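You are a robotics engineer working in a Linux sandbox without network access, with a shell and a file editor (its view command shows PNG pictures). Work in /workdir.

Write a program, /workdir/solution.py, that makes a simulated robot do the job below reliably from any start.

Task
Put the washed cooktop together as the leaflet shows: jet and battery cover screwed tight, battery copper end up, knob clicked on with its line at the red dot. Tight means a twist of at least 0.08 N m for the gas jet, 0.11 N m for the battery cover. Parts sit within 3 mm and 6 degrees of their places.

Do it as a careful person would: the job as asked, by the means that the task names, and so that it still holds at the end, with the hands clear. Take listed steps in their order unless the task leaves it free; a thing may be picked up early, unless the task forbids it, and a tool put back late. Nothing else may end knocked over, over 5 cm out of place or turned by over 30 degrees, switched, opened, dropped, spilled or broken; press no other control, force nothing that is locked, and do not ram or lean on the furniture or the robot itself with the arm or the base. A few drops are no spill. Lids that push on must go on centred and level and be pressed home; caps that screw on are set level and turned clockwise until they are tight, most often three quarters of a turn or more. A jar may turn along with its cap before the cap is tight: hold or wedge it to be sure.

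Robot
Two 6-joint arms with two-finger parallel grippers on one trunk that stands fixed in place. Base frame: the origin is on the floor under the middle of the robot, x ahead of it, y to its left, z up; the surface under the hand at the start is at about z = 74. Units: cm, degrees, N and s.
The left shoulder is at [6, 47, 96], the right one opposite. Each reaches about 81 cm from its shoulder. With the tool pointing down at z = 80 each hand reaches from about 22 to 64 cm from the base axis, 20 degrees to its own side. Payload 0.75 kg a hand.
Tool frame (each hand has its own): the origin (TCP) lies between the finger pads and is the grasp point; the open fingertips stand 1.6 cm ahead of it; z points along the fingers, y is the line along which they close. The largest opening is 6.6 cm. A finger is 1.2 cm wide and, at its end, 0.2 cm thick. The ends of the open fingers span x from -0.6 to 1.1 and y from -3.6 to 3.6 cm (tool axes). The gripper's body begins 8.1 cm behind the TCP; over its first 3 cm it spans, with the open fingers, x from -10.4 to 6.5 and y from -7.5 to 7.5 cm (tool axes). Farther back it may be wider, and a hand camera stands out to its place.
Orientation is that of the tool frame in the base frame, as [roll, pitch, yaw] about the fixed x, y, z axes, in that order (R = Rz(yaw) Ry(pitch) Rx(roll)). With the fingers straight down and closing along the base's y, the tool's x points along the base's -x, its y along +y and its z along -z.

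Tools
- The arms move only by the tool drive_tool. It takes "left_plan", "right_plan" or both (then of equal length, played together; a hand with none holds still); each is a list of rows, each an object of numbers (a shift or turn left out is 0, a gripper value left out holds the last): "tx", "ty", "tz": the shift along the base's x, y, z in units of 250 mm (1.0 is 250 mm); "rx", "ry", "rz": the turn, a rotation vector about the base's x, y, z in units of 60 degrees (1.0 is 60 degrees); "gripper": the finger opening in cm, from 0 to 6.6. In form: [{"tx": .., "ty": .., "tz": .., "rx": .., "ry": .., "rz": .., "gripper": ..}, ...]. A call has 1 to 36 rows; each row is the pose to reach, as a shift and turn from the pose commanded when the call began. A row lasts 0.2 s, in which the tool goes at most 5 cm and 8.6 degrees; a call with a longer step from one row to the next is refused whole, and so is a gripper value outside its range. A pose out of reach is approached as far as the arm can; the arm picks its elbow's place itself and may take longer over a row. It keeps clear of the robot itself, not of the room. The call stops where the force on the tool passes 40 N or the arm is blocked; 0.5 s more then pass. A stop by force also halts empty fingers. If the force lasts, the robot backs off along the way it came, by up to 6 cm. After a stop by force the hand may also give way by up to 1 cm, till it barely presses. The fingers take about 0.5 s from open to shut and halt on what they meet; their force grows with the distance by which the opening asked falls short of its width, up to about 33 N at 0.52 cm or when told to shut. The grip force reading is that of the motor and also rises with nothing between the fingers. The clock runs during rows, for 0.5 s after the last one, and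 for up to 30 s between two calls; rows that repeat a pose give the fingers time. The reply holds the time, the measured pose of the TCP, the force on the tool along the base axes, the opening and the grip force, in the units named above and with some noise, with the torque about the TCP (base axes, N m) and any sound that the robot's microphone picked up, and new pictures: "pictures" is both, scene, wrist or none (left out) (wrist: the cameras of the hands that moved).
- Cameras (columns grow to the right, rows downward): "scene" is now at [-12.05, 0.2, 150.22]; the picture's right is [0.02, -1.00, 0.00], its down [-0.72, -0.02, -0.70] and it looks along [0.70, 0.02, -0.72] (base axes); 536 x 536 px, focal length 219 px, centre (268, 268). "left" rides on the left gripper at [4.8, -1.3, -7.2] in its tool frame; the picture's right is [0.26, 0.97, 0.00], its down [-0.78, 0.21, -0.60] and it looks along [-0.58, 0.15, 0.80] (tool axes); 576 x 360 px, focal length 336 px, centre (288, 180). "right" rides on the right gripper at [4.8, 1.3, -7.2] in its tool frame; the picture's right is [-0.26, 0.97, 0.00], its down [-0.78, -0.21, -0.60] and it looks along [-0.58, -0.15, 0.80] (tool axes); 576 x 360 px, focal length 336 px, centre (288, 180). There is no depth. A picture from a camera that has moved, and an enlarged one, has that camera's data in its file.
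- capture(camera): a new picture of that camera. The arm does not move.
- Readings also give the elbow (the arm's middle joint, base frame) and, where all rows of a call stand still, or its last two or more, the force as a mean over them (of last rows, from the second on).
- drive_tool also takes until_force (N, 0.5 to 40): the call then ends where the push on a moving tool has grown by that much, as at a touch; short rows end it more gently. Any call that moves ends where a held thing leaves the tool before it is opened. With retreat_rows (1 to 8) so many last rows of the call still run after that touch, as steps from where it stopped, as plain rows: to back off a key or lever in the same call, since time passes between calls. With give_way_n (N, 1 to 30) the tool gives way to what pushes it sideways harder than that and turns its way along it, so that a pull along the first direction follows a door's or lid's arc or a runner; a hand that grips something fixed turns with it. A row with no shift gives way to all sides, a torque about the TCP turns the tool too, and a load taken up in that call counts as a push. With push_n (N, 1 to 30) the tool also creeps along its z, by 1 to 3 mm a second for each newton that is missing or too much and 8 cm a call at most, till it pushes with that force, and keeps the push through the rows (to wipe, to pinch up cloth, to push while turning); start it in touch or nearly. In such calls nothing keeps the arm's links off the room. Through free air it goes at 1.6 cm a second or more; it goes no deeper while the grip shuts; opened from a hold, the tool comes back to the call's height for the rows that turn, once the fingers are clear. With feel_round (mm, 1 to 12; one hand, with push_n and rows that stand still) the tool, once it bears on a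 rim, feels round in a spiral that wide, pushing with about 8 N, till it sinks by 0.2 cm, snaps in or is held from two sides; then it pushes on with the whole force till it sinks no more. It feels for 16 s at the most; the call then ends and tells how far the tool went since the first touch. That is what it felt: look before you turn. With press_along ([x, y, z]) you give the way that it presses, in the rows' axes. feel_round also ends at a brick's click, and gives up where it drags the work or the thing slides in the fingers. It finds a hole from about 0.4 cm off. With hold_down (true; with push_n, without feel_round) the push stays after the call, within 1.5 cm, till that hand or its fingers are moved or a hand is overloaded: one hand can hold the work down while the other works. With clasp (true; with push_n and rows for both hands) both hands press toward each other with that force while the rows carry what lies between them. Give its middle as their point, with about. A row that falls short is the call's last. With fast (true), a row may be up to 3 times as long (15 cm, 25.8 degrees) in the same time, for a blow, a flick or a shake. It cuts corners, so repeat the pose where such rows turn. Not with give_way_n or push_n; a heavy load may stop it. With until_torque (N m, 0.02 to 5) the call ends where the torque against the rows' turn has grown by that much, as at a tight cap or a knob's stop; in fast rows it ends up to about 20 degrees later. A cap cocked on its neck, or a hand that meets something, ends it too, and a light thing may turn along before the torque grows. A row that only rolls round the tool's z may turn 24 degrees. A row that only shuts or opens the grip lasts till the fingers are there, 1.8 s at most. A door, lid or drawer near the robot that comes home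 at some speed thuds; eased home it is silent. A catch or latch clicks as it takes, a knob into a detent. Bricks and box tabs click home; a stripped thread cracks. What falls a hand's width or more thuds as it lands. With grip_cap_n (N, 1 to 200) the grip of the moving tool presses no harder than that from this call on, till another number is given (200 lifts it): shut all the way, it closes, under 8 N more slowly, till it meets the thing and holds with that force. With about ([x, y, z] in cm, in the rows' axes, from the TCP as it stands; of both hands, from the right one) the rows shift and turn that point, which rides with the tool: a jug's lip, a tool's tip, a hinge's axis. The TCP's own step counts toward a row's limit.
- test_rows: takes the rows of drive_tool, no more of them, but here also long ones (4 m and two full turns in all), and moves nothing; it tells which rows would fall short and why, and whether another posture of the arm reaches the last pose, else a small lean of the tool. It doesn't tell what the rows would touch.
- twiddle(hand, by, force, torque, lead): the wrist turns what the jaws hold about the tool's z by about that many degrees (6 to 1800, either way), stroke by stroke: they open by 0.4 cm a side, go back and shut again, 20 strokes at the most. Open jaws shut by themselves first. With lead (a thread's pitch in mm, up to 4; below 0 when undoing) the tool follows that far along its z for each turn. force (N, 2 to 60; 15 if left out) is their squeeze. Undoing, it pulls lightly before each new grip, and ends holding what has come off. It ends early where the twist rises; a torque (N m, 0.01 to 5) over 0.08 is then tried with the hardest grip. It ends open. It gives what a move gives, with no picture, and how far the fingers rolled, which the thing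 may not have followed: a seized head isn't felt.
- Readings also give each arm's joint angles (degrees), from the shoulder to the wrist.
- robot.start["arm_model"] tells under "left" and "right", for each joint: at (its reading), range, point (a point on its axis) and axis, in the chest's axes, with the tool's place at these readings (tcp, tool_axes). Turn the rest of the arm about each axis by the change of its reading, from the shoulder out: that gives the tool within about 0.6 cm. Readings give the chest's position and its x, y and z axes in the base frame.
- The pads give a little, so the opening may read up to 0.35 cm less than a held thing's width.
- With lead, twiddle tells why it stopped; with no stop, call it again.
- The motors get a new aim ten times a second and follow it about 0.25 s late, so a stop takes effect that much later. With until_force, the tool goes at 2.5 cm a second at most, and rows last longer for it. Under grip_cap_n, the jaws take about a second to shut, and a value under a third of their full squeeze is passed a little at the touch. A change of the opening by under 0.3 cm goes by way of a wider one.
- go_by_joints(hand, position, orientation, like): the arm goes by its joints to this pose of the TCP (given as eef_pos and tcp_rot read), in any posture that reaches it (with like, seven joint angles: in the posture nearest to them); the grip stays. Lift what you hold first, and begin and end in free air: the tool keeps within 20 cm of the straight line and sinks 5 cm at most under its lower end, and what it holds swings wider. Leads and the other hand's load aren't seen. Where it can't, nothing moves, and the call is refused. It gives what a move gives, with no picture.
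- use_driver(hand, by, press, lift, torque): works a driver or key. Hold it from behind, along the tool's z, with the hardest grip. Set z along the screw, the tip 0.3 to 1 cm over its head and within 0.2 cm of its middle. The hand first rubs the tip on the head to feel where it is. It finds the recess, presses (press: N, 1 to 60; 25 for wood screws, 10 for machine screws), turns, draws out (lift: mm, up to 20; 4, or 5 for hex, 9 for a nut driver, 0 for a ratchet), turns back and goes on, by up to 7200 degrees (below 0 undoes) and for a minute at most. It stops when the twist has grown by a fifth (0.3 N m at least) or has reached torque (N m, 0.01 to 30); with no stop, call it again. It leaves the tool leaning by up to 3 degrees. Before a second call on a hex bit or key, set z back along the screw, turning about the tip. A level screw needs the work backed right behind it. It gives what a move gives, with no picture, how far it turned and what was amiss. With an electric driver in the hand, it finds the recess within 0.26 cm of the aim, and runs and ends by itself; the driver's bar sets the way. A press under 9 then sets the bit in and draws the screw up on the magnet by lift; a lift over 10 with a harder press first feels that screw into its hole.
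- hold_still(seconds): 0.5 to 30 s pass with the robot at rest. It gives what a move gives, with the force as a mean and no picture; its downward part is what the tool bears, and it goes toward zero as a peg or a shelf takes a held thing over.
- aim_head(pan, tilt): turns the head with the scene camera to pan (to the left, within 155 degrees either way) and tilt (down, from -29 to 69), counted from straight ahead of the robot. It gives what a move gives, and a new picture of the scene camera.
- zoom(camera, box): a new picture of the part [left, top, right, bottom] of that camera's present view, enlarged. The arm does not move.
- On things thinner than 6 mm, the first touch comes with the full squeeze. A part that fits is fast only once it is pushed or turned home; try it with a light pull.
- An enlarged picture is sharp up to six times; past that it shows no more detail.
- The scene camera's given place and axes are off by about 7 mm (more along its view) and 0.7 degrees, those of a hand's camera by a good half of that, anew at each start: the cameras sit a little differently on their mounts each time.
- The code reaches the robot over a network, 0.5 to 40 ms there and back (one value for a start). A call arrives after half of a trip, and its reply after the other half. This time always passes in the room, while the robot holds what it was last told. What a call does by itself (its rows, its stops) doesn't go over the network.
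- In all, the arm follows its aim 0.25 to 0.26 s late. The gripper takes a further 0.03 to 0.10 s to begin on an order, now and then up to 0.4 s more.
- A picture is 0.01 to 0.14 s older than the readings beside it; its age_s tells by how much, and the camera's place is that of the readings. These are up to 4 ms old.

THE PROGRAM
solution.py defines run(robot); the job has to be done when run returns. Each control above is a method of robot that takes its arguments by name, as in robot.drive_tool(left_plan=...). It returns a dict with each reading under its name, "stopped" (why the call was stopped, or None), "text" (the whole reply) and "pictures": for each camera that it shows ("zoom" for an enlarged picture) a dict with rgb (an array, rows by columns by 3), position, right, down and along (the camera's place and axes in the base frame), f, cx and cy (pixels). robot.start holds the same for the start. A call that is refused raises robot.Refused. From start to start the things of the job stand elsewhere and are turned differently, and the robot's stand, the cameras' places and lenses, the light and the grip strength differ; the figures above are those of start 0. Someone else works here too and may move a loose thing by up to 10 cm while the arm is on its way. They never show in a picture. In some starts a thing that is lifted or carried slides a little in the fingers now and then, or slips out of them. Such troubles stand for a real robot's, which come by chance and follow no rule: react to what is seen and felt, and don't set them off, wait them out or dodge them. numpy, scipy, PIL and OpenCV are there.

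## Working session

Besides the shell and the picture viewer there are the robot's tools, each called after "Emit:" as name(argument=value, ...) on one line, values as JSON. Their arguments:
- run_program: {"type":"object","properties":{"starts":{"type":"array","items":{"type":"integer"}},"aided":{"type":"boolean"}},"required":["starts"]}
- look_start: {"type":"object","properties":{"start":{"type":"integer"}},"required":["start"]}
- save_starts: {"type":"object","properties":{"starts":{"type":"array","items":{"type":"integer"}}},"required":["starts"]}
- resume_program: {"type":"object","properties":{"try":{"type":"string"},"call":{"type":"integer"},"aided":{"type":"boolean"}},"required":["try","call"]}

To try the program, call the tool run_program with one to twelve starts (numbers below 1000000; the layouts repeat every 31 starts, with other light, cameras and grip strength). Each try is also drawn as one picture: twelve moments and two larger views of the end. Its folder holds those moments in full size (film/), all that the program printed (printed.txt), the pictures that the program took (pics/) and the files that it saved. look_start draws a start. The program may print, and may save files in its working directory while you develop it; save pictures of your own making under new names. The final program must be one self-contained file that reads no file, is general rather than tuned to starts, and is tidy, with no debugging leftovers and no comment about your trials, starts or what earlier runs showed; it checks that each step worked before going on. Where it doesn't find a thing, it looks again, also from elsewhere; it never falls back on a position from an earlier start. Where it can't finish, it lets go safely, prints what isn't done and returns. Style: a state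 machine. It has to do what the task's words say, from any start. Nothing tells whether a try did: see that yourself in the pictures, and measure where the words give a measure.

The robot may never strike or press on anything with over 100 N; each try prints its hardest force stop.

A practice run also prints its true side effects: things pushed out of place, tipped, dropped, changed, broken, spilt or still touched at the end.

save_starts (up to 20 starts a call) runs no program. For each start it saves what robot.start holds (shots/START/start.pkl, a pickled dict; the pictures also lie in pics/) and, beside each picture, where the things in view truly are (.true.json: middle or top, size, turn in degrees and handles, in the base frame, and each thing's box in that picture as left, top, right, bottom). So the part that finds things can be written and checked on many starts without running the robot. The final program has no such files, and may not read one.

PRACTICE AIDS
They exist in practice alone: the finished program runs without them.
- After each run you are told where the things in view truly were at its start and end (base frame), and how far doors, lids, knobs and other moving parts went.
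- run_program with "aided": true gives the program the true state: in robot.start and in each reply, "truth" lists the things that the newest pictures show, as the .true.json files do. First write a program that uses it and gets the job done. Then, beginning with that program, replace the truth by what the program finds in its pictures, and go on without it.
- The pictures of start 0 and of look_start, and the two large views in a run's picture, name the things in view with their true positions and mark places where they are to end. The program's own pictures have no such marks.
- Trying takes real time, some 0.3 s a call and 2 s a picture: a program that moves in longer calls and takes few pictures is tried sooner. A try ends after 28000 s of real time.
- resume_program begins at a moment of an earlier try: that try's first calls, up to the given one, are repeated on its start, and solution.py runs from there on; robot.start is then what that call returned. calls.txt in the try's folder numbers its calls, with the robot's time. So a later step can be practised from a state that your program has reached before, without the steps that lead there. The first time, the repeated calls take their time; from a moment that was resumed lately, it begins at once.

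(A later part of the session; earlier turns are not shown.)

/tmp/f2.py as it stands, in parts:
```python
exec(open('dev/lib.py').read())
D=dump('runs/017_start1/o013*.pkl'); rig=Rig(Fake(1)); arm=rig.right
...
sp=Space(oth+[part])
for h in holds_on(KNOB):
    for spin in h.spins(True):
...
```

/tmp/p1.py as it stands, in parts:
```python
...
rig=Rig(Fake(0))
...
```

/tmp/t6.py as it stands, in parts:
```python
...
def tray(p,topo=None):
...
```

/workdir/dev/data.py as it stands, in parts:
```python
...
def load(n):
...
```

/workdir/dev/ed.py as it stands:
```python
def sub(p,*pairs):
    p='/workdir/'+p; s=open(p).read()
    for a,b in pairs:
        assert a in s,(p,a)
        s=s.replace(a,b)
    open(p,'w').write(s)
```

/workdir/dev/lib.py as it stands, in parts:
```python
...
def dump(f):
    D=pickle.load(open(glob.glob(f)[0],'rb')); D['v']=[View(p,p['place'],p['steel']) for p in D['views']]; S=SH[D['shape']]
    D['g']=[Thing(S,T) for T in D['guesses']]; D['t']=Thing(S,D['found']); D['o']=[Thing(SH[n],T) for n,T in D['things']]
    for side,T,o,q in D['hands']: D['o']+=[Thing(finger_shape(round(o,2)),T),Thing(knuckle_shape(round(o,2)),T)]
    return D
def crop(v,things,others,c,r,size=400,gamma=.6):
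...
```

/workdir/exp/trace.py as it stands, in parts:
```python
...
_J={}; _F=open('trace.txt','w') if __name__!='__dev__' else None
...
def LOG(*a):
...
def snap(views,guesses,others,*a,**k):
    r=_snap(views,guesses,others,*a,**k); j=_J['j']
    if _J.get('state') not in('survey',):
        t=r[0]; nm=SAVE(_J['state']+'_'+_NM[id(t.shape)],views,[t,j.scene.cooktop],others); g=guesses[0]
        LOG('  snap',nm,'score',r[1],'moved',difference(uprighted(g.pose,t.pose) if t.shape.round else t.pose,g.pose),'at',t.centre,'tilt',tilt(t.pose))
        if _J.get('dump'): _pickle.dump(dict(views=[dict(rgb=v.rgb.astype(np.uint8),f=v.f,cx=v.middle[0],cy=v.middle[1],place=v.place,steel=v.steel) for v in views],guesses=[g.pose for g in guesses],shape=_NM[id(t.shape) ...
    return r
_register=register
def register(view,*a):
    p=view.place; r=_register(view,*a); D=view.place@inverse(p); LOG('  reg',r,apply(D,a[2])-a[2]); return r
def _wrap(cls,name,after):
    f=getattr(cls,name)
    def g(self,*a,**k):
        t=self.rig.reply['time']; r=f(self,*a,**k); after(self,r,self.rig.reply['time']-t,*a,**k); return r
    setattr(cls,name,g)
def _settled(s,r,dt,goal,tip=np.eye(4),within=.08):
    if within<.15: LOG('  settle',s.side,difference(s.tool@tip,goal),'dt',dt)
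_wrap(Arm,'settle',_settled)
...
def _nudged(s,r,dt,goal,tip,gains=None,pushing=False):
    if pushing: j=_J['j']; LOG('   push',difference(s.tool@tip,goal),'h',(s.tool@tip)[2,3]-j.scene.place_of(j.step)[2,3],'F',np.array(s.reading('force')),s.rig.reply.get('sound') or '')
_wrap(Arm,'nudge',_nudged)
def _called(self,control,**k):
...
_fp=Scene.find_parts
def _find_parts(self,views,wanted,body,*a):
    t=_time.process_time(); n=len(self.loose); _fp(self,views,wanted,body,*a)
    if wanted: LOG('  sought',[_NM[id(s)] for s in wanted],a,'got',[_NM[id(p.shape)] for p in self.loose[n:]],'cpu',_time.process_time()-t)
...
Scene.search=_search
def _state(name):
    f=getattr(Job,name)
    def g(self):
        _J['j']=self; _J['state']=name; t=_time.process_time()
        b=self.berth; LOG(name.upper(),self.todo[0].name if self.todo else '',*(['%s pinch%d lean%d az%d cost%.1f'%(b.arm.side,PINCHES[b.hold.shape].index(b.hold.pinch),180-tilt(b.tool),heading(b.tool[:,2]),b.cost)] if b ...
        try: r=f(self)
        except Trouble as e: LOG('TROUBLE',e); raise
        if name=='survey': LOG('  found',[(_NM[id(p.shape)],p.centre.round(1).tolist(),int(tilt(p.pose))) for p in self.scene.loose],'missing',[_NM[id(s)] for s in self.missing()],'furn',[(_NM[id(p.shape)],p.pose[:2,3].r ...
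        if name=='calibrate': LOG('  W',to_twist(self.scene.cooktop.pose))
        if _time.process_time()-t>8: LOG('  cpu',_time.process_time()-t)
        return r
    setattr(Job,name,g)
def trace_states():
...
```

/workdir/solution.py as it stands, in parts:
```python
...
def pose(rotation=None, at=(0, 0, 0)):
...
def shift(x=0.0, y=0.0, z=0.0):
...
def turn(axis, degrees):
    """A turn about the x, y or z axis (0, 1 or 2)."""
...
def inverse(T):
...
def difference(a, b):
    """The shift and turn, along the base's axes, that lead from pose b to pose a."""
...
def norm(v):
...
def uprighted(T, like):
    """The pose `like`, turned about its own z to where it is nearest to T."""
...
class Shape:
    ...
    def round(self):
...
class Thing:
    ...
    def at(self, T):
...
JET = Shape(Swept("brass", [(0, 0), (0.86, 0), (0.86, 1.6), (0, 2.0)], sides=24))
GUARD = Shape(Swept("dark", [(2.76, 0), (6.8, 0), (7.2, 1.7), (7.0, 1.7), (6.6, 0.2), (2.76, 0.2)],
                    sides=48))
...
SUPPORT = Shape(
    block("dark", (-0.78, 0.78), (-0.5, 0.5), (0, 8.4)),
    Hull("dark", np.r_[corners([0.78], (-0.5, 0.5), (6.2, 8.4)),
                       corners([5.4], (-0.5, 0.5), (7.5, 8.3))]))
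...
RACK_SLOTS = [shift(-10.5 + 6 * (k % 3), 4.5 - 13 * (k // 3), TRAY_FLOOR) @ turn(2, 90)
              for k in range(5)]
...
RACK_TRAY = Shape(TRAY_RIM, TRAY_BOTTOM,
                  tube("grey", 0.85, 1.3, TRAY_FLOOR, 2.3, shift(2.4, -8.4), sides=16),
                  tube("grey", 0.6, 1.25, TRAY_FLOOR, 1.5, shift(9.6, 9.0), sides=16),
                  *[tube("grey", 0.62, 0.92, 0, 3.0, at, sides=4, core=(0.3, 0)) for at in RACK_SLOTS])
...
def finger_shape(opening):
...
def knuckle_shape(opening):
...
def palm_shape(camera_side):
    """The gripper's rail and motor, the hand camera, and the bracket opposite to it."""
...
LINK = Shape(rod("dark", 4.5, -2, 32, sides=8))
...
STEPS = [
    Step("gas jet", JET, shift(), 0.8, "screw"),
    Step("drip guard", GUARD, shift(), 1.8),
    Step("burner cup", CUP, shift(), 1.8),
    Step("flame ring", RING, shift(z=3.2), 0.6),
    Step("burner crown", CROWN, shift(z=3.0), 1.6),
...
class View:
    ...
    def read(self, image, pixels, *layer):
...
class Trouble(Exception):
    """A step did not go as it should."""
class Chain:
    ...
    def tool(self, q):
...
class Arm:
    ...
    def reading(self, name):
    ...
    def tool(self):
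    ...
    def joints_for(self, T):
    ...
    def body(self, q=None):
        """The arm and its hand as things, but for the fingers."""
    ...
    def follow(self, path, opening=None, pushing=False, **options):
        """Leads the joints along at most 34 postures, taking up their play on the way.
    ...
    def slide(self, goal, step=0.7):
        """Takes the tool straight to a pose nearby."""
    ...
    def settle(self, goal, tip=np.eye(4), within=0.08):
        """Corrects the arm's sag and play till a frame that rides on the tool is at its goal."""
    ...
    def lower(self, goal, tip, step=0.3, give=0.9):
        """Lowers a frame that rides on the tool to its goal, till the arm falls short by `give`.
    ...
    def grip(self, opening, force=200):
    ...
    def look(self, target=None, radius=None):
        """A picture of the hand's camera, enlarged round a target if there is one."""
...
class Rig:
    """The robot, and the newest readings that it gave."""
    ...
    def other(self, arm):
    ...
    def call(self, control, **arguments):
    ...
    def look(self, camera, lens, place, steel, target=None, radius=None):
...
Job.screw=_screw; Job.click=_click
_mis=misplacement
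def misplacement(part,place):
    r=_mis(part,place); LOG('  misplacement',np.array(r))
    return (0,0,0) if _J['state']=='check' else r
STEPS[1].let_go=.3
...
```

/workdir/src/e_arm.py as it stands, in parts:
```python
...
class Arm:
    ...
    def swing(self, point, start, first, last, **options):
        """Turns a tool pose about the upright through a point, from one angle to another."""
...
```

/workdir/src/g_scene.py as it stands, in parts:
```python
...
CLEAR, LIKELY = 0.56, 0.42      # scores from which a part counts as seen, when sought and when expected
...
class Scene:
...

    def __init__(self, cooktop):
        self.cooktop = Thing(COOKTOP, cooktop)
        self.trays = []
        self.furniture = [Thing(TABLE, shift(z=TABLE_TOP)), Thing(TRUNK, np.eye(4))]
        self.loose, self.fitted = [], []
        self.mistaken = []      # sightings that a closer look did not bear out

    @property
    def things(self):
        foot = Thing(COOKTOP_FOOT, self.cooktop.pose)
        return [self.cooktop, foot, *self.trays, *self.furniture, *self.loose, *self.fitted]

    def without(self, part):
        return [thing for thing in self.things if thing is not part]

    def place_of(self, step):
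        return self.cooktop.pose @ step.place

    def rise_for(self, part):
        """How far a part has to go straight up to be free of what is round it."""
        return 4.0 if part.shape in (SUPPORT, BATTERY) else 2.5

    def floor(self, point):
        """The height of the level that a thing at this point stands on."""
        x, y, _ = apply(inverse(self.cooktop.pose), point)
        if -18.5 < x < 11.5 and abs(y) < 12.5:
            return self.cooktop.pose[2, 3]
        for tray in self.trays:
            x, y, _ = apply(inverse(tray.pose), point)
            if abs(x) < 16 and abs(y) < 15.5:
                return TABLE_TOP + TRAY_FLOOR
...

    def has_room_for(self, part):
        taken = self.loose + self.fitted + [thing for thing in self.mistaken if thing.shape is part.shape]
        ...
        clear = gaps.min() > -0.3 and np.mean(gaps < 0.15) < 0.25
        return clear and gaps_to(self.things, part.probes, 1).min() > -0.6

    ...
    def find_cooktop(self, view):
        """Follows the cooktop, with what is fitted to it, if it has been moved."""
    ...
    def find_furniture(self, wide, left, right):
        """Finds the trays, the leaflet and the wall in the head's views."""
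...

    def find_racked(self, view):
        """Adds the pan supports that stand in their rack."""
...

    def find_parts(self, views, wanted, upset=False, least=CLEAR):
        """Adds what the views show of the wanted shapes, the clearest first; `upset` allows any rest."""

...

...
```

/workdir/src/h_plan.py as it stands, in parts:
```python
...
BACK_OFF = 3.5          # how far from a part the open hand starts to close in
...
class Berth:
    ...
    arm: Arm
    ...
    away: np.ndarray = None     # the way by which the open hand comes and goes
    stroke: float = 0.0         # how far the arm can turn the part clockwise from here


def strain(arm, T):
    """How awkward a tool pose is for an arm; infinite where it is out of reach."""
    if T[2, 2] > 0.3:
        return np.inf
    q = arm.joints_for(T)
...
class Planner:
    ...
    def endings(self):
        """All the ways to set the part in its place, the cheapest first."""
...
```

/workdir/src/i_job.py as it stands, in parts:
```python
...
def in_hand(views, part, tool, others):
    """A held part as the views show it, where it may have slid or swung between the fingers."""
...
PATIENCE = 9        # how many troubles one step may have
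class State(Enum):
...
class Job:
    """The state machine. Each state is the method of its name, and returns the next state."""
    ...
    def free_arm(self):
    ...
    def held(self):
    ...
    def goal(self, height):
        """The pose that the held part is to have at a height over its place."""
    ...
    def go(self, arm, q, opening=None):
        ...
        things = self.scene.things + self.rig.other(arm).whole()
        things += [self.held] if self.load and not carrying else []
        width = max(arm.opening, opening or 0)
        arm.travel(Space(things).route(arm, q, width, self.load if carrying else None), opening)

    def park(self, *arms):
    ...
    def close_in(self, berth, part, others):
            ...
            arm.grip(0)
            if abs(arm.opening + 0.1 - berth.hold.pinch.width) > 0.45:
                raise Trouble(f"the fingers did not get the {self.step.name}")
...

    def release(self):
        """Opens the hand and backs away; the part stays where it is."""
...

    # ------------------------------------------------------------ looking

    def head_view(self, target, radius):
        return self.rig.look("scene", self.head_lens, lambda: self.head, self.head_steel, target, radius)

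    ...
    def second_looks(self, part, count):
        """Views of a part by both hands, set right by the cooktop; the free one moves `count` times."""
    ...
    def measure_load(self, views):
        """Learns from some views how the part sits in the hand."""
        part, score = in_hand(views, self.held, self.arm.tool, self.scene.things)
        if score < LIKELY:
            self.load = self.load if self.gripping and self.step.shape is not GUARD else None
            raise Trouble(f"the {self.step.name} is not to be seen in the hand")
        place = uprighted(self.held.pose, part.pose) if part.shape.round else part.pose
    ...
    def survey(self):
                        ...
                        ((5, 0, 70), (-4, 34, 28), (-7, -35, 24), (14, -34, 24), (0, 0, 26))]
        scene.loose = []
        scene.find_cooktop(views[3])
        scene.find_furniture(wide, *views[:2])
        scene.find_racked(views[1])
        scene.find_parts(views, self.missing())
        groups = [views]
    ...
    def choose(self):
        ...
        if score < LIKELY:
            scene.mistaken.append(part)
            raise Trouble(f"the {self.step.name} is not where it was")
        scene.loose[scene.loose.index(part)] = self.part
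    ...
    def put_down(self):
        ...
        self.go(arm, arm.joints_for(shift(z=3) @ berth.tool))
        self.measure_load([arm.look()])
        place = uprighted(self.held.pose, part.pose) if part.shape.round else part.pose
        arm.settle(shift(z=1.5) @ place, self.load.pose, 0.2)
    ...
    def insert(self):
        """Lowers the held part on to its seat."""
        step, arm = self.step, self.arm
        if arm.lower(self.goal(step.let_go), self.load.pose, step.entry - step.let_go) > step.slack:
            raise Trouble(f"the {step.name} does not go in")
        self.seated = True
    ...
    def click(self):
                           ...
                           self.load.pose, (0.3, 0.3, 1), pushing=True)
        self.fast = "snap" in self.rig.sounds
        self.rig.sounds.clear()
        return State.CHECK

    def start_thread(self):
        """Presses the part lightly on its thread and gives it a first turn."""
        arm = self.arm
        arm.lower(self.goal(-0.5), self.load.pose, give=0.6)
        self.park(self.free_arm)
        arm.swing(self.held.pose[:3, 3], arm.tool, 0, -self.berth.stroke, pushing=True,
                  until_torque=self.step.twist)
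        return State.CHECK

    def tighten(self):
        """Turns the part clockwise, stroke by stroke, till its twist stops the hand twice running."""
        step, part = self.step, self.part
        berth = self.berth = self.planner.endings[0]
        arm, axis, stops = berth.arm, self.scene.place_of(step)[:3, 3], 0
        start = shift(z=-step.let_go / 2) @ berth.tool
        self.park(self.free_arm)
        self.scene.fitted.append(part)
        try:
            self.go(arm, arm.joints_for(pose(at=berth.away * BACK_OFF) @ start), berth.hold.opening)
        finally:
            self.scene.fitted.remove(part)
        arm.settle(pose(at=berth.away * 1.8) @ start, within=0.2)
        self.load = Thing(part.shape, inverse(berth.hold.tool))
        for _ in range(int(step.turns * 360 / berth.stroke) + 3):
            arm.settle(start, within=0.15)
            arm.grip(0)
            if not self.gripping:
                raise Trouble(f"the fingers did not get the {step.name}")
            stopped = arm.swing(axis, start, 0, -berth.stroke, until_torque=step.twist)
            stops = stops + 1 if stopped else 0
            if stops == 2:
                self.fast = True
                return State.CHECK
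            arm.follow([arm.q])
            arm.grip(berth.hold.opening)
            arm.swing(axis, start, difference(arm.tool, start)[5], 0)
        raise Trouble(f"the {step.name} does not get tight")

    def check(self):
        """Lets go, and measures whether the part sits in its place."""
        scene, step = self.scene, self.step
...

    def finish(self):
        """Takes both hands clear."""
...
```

```bash
cd /workdir && python - <<'E'
exec(open('/workdir/dev/ed.py').read())
s=open('src/i_job.py').read()
a=s.index('    def start_thread(self):'); b=s.index('    def finish(self):')
s=s[:a]+'''    def start_thread(self):
        """Presses the part lightly on its thread and gives it a first turn."""
        self.park(self.free_arm)
        self.arm.lower(self.goal(-0.5), self.load.pose, give=0.6)
        self.stroke(self.arm.tool, pushing=True)
        return State.CHECK

    def tighten(self):
        """Turns the part clockwise, stroke by stroke, till its twist stops the hand twice running."""
        step, stops = self.step, 0
        berth = self.berth = self.planner.endings[0]
        arm, start = berth.arm, shift(z=-step.let_go / 2) @ berth.tool
        self.park(self.free_arm)
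        self.go(arm, arm.joints_for(pose(at=berth.away * BACK_OFF) @ start), berth.hold.opening)
        self.load = Thing(step.shape, inverse(berth.hold.tool))
        arm.settle(pose(at=berth.away * 1.8) @ start, within=0.2)
        for _ in range(int(step.turns * 360 / berth.stroke) + 3):
            arm.settle(start, within=0.15)
            arm.grip(0)
            if not berth.gripping:
                raise Trouble(f"the fingers did not get the {step.name}")
            stops = stops + 1 if self.stroke(start) else 0
            if stops == 2:
                self.fast = True
                return State.CHECK
        raise Trouble(f"the {step.name} does not get tight")

    def check(self):
        """Lets go, and measures whether the part sits in its place."""
        scene, step = self.scene, self.step
        if self.load:
            self.release()
        left, place = self.part, scene.place_of(step)
        place = uprighted(left.pose, place) if step.shape.round else place
        screwing = step.fastening == "screw" and not self.fast
        for looks in (0, 2):
            self.part, score = snap(self.second_looks(left, looks), [left, left.at(place)], scene.things,
                                    (0.3, 0.3, 0.6), (0.3, 0.3, 0.4, 4, 4, 4), step=0.15)
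            aside, above, angle = misplacement(self.part, place)
            sits = score > LIKELY and aside < 0.25 and above < 0.2 + screwing * step.let_go and angle < 5
            if sits:
                break
        if sits and screwing:
            return State.TIGHTEN
        self.seated = False
        if sits and (self.fast or not step.fastening):
            scene.fitted.append(self.part)
            self.todo.pop(0)
            self.troubles = 0
            return State.CHOOSE
        scene.loose.append(self.part)
        raise Trouble(f"the {step.name} does not sit right")

    def recover(self):
        """Goes on after a trouble, by where the part of the present step is."""
        giving_up = self.troubles >= PATIENCE
        if self.seated and not giving_up:
            return State.CHECK
        if self.load and self.seated:
            self.release()
        if self.load and self.berth.gripping:
            self.arm.slide(shift(z=self.step.hover - self.step.let_go) @ self.arm.tool, 0.4)
            return State.PUT_DOWN if giving_up or self.troubles == 5 else State.CARRY
        self.load = None
        if giving_up:
            return State.FINISH
        return State.CALIBRATE if self.head_steel is None else State.SURVEY

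'''+s[b:]
open('src/i_job.py','w').write(s)
sub('src/i_job.py',
('''    @property
    def gripping(self):
        return abs(self.arm.opening + 0.1 - self.berth.hold.pinch.width) < 0.5

''',''),
('''        things += [self.held] if self.load and not carrying else []
''','''        if not carrying and (self.load or self.seated):
            things.append(self.held if self.load else self.part)
'''),
('if abs(arm.opening + 0.1 - berth.hold.pinch.width) > 0.45:','if not berth.gripping:'),
('''    # ------------------------------------------------------------ looking

''','''    def stroke(self, start, pushing=False):
        """Turns the held part clockwise, opens and comes back; tells whether it met the full twist."""
        arm, axis = self.arm, self.held.pose[:3, 3]
        stopped = arm.swing(axis, start, 0, -self.berth.stroke, pushing=pushing,
                            until_torque=self.step.twist)
        arm.follow([arm.q])
        arm.grip(self.berth.hold.opening)
        arm.swing(axis, start, difference(arm.tool, start)[5], 0)
        return "torque" in (stopped or "")

    # ------------------------------------------------------------ looking

'''),
('''        """Learns from some views how the part sits in the hand."""
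        part, score = in_hand(views, self.held, self.arm.tool, self.scene.things)
        if score < LIKELY:
            self.load = self.load if self.gripping and self.step.shape is not GUARD else None
            raise''','''        """Learns from some views how the part sits in the hand."""
        part, score = in_hand(views, self.held, self.arm.tool, self.scene.things)
        if score < LIKELY or not self.berth.gripping:
            raise'''),
('''        self.measure_load([arm.look()])
        place = uprighted(self.held''','''        if self.troubles < PATIENCE:
            self.measure_load([arm.look()])
        place = uprighted(self.held'''),
('''        step, arm = self.step, self.arm
        if arm.lower(''','''        step, arm = self.step, self.arm
        self.rig.sounds.clear()
        if arm.lower('''),
('''        self.fast = "snap" in self.rig.sounds
        self.rig.sounds.clear()
''','''        self.fast = "snap" in self.rig.sounds
'''),
('''        scene.loose = []
        scene.find_cooktop(views[3])
        scene.find_furniture(wide, *views[:2])
        scene.find_racked(views[1])
''','''        known, scene.loose = scene.loose, []
        scene.find_cooktop(views[3])
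        scene.find_furniture(wide, *views[:2])
        scene.find_expected(views, known + scene.racked)
'''),
('''            scene.mistaken.append(part)
''','''            scene.loose.remove(part)
            scene.mistaken.append(part)
'''))
sub('src/h_plan.py',('''    stroke: float = 0.0         # how far the arm can turn the part clockwise from here
''','''    stroke: float = 0.0         # how far the arm can turn the part clockwise from here

    @property
    def gripping(self):
        width = self.hold.pinch.width
        return max(width - 0.55, 0.12) < self.arm.opening < width + 0.4
'''))
s=open('src/g_scene.py').read()
a=s.index('    def find_racked(self'); b=s.index('    def find_parts(')
s=s[:a]+'''    @property
    def racked(self):
        """The pan supports as they would stand in their rack."""
        racks = [tray.pose for tray in self.trays if tray.shape is RACK_TRAY]
        return [Thing(SUPPORT, rack @ slot) for rack, slot in product(racks, RACK_SLOTS)]

    def find_expected(self, views, guesses):
        """Adds those of some guessed parts that the views bear out."""
        for guess in guesses:
            others = self.things + [other for other in guesses if norm(other.centre - guess.centre) > 2]
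            if self.has_room_for(guess, 1.0):
                part, score = max((snap([view], [guess], others, (0.4, 0.4, 0), (.3, .3, .01, 1, 1, 2), step=0.3)
                                   for view in views), key=lambda match: match[1])
                self.loose += [part] if score > CLEAR - 0.1 else []

'''+s[b:]
open('src/g_scene.py','w').write(s)
sub('src/g_scene.py',('def has_room_for(self, part):','def has_room_for(self, part, overlap=0.6):'),('part.probes, 1).min() > -0.6','part.probes, 1).min() > -overlap'))
sub('exp/trace.py',
('def _find_parts(self,views,wanted,body,*a):','def _find_parts(self,views,wanted,*a):'),('_fp(self,views,wanted,body,*a)','_fp(self,views,wanted,*a)'),
("steel=v.steel) for v in views]","steel=v.steel,hands=v.hands) for v in views]"),
("_register=register\n","""_register=register
_look=Rig.look
def _looked(self,*a):
    v=_look(self,*a); v.hands=[(a.side,a.tool,a.opening,[t.pose for t in a.body()]) for a in self.arms]; return v
Rig.look=_looked
def _swung(s,r,dt,point,start,first,last,**k):
    if last: LOG('  swing',difference(s.tool,start)[5],'tq',np.array(s.reading('ft_torque')),'F',np.array(s.reading('force')),*_J.get('truth',lambda:[])())
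"""),
("_wrap(Arm,'nudge',_nudged)","_wrap(Arm,'nudge',_nudged); _wrap(Arm,'swing',_swung)"),
("if within<.15: LOG","if within<.12: LOG"),
("    if pushing: j=_J['j']; LOG('   push',difference(s.tool@tip,goal),'h',(s.tool@tip)[2,3]-j.scene.place_of(j.step)[2,3],'F',np.array(s.reading('force')),s.rig.reply.get('sound') or '')",
 "    if pushing: j=_J['j']; LOG('   push',difference(s.tool@tip,goal),'h',(s.tool@tip)[2,3]-j.scene.place_of(j.step)[2,3],'F',np.array(s.reading('force')).round().astype(int),'sag',s.sag[1:3],'lag',s.lag[1:3])"),
("def _state(name):","""_mis=misplacement
def misplacement(part,place):
    r=_mis(part,place); LOG('  misplacement',np.array(r)); return r
def _state(name):"""),
("in('pick','align')","in('pick','align','start_thread')"),
("'%s pinch%d lean%d az%d cost%.1f'%(b.arm.side,","'%s str%d pinch%d lean%d az%d cost%.1f'%(b.arm.side,b.stroke,"))
sub('dev/lib.py',("""    for side,T,o,q in D['hands']: D['o']+=[Thing(finger_shape(round(o,2)),T),Thing(knuckle_shape(round(o,2)),T)]
""","""    for v,p in zip(D['v'],D['views']):
        v.body=[]
        for side,T,o,b in p.get('hands',D['hands']):
            v.body+=[Thing(finger_shape(round(o,2)),T),Thing(knuckle_shape(round(o,2)),T)]
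            if 'hands' in p: v.body+=[Thing(palm_shape(-1 if side=='left' else 1),b[0]),Thing(LINK,b[1]),Thing(LINK,b[2])]
"""))
E
cat > exp/x1.py <<'E'
STEPS[:]=STEPS[11:]+STEPS[:11]
def _truth():
    j=_J['j']; j.free_arm.look() if 0 else j.rig.call('capture',camera='scene'); key=j.step.name.split()[-1]
    return [(t['centre'],t['yaw'],t['tilt']) for t in j.rig.reply.get('truth',[]) if key in t['name'].split()[-1] or 'cooktop' in t['name']]
_J['truth']=_truth
_tighten=Job.tighten
def _more(self):
    r=_tighten(self); arm=self.arm; start=shift(z=-self.step.let_go/2)@self.berth.tool; tw=self.step.twist
    for t in (.3,.45,.7,3):
        LOG('EXTRA',t); self.step.twist=t; arm.settle(start,within=.15); arm.grip(0); self.stroke(start)
    if self.step.shape is JET: del self.todo[1:]
    return r
Job.tighten=_more
_J['dump']=1
trace_states()
E
./build.sh exp/trace.py exp/x1.py; python -m pyflakes solution.py 2>/dev/null | head; sed -i 's/for st in ST:/for st in ST[int(os.environ.get("FROM",0)):]:/; 1a import os' /tmp/p1.py; FROM=11 python /tmp/p1.py 01423 1 4; sed -i 's/^for h in holds_on(KNOB):/pl=Planner(rig,Scene(D["W"]),STEPS[12]); pl.scene.furniture=oth; c,b=pl.fetching(part); print(c,b.spin,PINCHES[KNOB].index(b.hold.pinch),arm.joints_for(b.tool)); sys.exit()\nfor h in holds_on(KNOB):/' /tmp/f2.py; python /tmp/f2.py
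```

```text
2126 solution.py
01423 1 [54.85 -0.96] 10 battery 0.2 r l18 az0 h0>r l18 az61 s0 (56 4s) | knob 3.5 r l48 az16 h1>r l48 az1 s0 (222 3s) | cover 0.7 l l0 az-7 h0>l l0 az10 s120 (45 2s)
01423 4 [45.55 -1.46] 12 battery 0.0 r l6 az8 h0>r l6 az61 s0 (53 6s) | knob 0.1 r l6 az-172 h0>r l6 az-179 s0 (230 3s) | cover 0.7 l l0 az-3 h0>l l0 az0 s120 (39 3s)
[ 0.39  0.9  -0.13 -3.09 -2.13  1.47]
[('rack_tray', array([ 50.19, -31.29,  75.7 ])), ('leaflet', array([85.03, -2.27, 86.9 ])), ('wall', array([ 62.11, -69.12, 119.  ]))] [ 78.68 -33.18  75.46] 45.65562183962831
3.9795462286450634 -30.0 2 [  9.52  66.85  45.88  12.31  20.03 -16.1 ]
```

Emit:
run_program(starts=[1,0,7], aided=true)

```text
start 1: the program ran to its end; ended at 959 s after 541 calls; force stops 2, the hardest at 40 N; side effects: none; picture: runs/018_start1/film.png
truly, at the start (base frame, cm): single-burner cooktop middle [52.3, -1.0, 78.3], turned -89.0 degrees; drip guard middle [58.6, 37.3, 75.2], turned -84.0 degrees; burner cup middle [41.0, 25.2, 76.3], turned 179.0 degrees; flame ring middle [50.0, 21.5, 75.1], turned -123.0 degrees; burner crown middle [36.4, 37.8, 75.9], turned 87.0 degrees; burner cap middle [51.8, -17.8, 75.4], turned 104.0 degrees; pan support finger middle [39.1, -25.1, 78.6], turned -90.0 degrees; pan support finger middle [45.1, -25.1, 78.6], turned -90.0 degrees; pan support finger middle [51.1, -25.1, 78.6], turned -90.0 degrees; pan support finger middle [39.1, -38.1, 78.6], turned -90.0 degrees; pan support finger middle [45.1, -38.1, 78.6], turned -90.0 degrees; gas jet middle [45.6, -51.8, 75.0], turned 171.0 degrees; battery cover middle [42.7, 44.2, 75.7], turned 33.0 degrees; gas knob middle [78.0, -34.4, 75.4], turned -44.0 degrees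; cream parts tray middle [49.6, -32.0, 75.7], turned -90.0 degrees
truly, at the end (base frame, cm): single-burner cooktop middle [52.5, -2.3, 78.3], turned -86.0 degrees; drip guard middle [58.6, 37.3, 75.2], turned -84.0 degrees; burner cup middle [41.0, 25.2, 76.3], turned 179.0 degrees; flame ring middle [50.0, 21.5, 75.1], turned -123.0 degrees; burner crown middle [36.4, 37.8, 75.9], turned 87.0 degrees; burner cap middle [51.8, -17.8, 75.4], turned 104.0 degrees; pan support finger middle [39.1, -25.1, 78.6], turned -90.0 degrees; pan support finger middle [45.1, -25.1, 78.6], turned -90.0 degrees; pan support finger middle [51.1, -25.1, 78.6], turned -90.0 degrees; pan support finger middle [39.1, -38.1, 78.6], turned -90.0 degrees; pan support finger middle [45.1, -38.1, 78.6], turned -90.0 degrees; gas jet middle [45.6, -51.8, 75.0], turned 171.0 degrees; battery cover middle [40.3, 4.1, 82.2], turned 46.0 degrees; gas knob middle [41.5, -9.8, 82.2], turned -86.0 degrees; cream parts tray middle [49.6, -32.0, 75.7], turned -90.0 degrees; cream parts tray middle [49.4, 31.1, 74.8], turned -96.0 degrees
tighten: the robot refused: row 1 steps farther than a row can; nothing moved
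tighten: the robot refused: row 1 steps farther than a row can; nothing moved
tighten: the robot refused: row 1 steps farther than a row can; nothing moved
tighten: the robot refused: row 1 steps farther than a row can; nothing moved
tighten: the left arm was stopped: stopped in row 20 (left hand): the force on the tool passed its limit at 40 N (the readings are from after the stop); the commanded pose is now the measured one
check: the battery cover does not sit right
choose: the battery cover is not where it was
choose: the battery cover is not where it was
choose: the battery cover is not where it was
Not done: battery cover, gas jet, drip guard, burner cup, flame ring, burner crown, burner cap, pan support 1, pan support 2, pan support 5, pan support 3, pan support 4

start 0: the program ran to its end; ended at 1218 s after 585 calls; force stops 0; side effects: none; picture: runs/018_start0/film.png
truly, at the start (base frame, cm): single-burner cooktop middle [43.1, -1.6, 78.3], turned -91.0 degrees; drip guard middle [45.6, 34.5, 75.2], turned -90.0 degrees; burner cup middle [30.0, 16.5, 76.3], turned 104.0 degrees; flame ring middle [40.2, 21.4, 75.1], turned 156.0 degrees; burner crown middle [27.9, 26.6, 75.9], turned -22.0 degrees; burner cap middle [47.6, -25.3, 75.4], turned -48.0 degrees; pan support finger middle [29.1, -25.1, 78.6], turned -90.0 degrees; pan support finger middle [35.1, -25.2, 78.6], turned -90.0 degrees; pan support finger middle [41.1, -25.2, 78.6], turned -90.0 degrees; pan support finger middle [29.1, -38.1, 78.6], turned -90.0 degrees; pan support finger middle [35.1, -38.1, 78.6], turned -90.0 degrees; igniter battery middle [39.6, -44.3, 76.9], turned -166.0 degrees; gas jet middle [45.4, -43.9, 75.4], turned 144.0 degrees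; battery cover middle [48.9, 48.2, 75.3], turned -178.0 degrees; gas knob middle [48.3, -33.1, 75.8], turned -31.0 degrees; cream parts tray middle [39.6, -32.0, 75.7], turned -90.0 degrees
truly, at the end (base frame, cm): single-burner cooktop middle [43.3, -1.4, 78.3], turned -92.0 degrees; drip guard middle [45.6, 34.5, 75.2], turned -90.0 degrees; burner cup middle [30.0, 16.5, 76.3], turned 104.0 degrees; flame ring middle [40.2, 21.4, 75.1], turned 156.0 degrees; burner crown middle [27.9, 26.6, 75.9], turned -22.0 degrees; burner cap middle [47.6, -25.3, 75.4], turned -48.0 degrees; pan support finger middle [29.1, -25.1, 78.6], turned -90.0 degrees; pan support finger middle [35.1, -25.2, 78.6], turned -90.0 degrees; pan support finger middle [41.1, -25.2, 78.6], turned -90.0 degrees; pan support finger middle [29.1, -38.1, 78.6], turned -90.0 degrees; pan support finger middle [35.1, -38.1, 78.6], turned -90.0 degrees; gas jet middle [45.4, -43.9, 75.4], turned 144.0 degrees; battery cover middle [31.7, 6.1, 82.2], turned -175.0 degrees; gas knob middle [31.6, -7.9, 82.2], turned -92.0 degrees; cream parts tray middle [39.6, -32.0, 75.7], turned -90.0 degrees; cream parts tray middle [39.6, 29.0, 74.8], turned -90.0 degrees
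insert: the battery cover does not go in
insert: the battery cover does not go in
check: the battery cover does not sit right
choose: the battery cover is not where it was
choose: the battery cover is not where it was
choose: the battery cover is not where it was
choose: the battery cover is not where it was
choose: the battery cover is not where it was
choose: the battery cover is not to be seen
Not done: battery cover, gas jet, drip guard, burner cup, flame ring, burner crown, burner cap, pan support 1, pan support 2, pan support 5, pan support 3, pan support 4

start 7: the program ran to its end; ended at 1171 s after 832 calls; force stops 11, the hardest at 40 N; side effects: gr jet is still touched; picture: runs/018_start7/film.png
truly, at the start (base frame, cm): single-burner cooktop middle [50.1, -1.2, 78.3], turned -90.0 degrees; drip guard middle [55.6, 34.5, 75.2], turned -90.0 degrees; burner cup middle [49.4, 21.9, 76.3], turned -120.0 degrees; flame ring middle [58.2, 21.6, 75.1], turned 14.0 degrees; burner crown middle [43.8, 34.3, 75.9], turned 44.0 degrees; burner cap middle [69.6, -45.6, 74.9], turned 40.0 degrees; pan support finger middle [39.1, -25.1, 78.6], turned -90.0 degrees; pan support finger middle [45.1, -25.1, 78.6], turned -90.0 degrees; pan support finger middle [51.1, -25.1, 78.6], turned -90.0 degrees; pan support finger middle [39.1, -38.1, 78.6], turned -90.0 degrees; pan support finger middle [45.1, -38.1, 78.6], turned -90.0 degrees; igniter battery middle [50.8, -37.2, 76.9], turned -147.0 degrees; gas jet middle [56.1, -45.0, 75.4], turned 41.0 degrees; battery cover middle [35.6, 26.1, 75.7], turned -20.0 degrees; gas knob middle [56.6, -32.5, 75.8], turned 109.0 degrees; cream parts tray middle [49.6, -32.0, 75.7], turned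 -90.0 degrees
truly, at the end (base frame, cm): single-burner cooktop middle [47.4, -3.9, 78.3], turned -93.0 degrees; drip guard middle [55.6, 34.5, 75.2], turned -90.0 degrees; burner cup middle [49.4, 21.9, 76.3], turned -121.0 degrees; flame ring middle [58.2, 21.6, 75.1], turned 14.0 degrees; burner crown middle [43.8, 34.3, 75.9], turned 44.0 degrees; pan support finger middle [39.1, -25.3, 78.6], turned -90.0 degrees; pan support finger middle [45.1, -25.3, 78.6], turned -90.0 degrees; pan support finger middle [51.1, -25.4, 78.6], turned -90.0 degrees; pan support finger middle [39.0, -38.3, 78.6], turned -90.0 degrees; pan support finger middle [45.0, -38.3, 78.6], turned -90.0 degrees; gas jet middle [50.0, -4.0, 82.0], turned 89.0 degrees; battery cover middle [36.1, 3.9, 82.2], turned 15.0 degrees; gas knob middle [35.6, -10.0, 82.2], turned -95.0 degrees; cream parts tray middle [49.5, -32.2, 75.7], turned -90.0 degrees; cream parts tray middle [49.6, 29.0, 74.8], turned -90.0 degrees; cooktop leaflet middle [86.2, -2.3, 87.3], turned -83.0 degrees
the robot refused: row 1 steps farther than a row can; nothing moved
tighten: the robot refused: row 1 steps farther than a row can; nothing moved
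check: the gas jet does not sit right
carry: the right arm was stopped: stopped in row 3 (right hand): the force on the tool passed its limit at 40 N (the readings are from after the stop); the commanded pose is now the measured one
carry: the right arm was stopped: stopped in row 4 (right hand): the force on the tool passed its limit at 40 N (the readings are from after the stop); the commanded pose is now the measured one
carry: the right arm was stopped: stopped in row 4 (right hand): the force on the tool passed its limit at 40 N (the readings are from after the stop); the commanded pose is now the measured one
put_down: the right arm was stopped: stopped in row 3 (right hand): the force on the tool passed its limit at 40 N (the readings are from after the stop); the commanded pose is now the measured one
carry: the right arm was stopped: stopped in row 4 (right hand): the force on the tool passed its limit at 40 N (the readings are from after the stop); the commanded pose is now the measured one
carry: the right arm was stopped: stopped in row 3 (right hand): the force on the tool passed its limit at 40 N (the readings are from after the stop); the commanded pose is now the measured one
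carry: the right arm was stopped: stopped in row 3 (right hand): the force on the tool passed its limit at 40 N (the readings are from after the stop); the commanded pose is now the measured one
put_down: the right arm was stopped: stopped in row 4 (right hand): the force on the tool passed its limit at 40 N (the readings are from after the stop); the commanded pose is now the measured one
put_down: the right arm was stopped: stopped in row 3 (right hand): the force on the tool passed its limit at 40 N (the readings are from after the stop); the commanded pose is now the measured one
put_down: the right arm was stopped: stopped in row 4 (right hand): the force on the tool passed its limit at 40 N (the readings are from after the stop); the commanded pose is now the measured one
put_down: the right arm was stopped: stopped in row 4 (right hand): the force on the tool passed its limit at 40 N (the readings are from after the stop); the commanded pose is now the measured one
Not done: gas jet, drip guard, burner cup, flame ring, burner crown, burner cap, pan support 1, pan support 2, pan support 5, pan support 3, pan support 4
```

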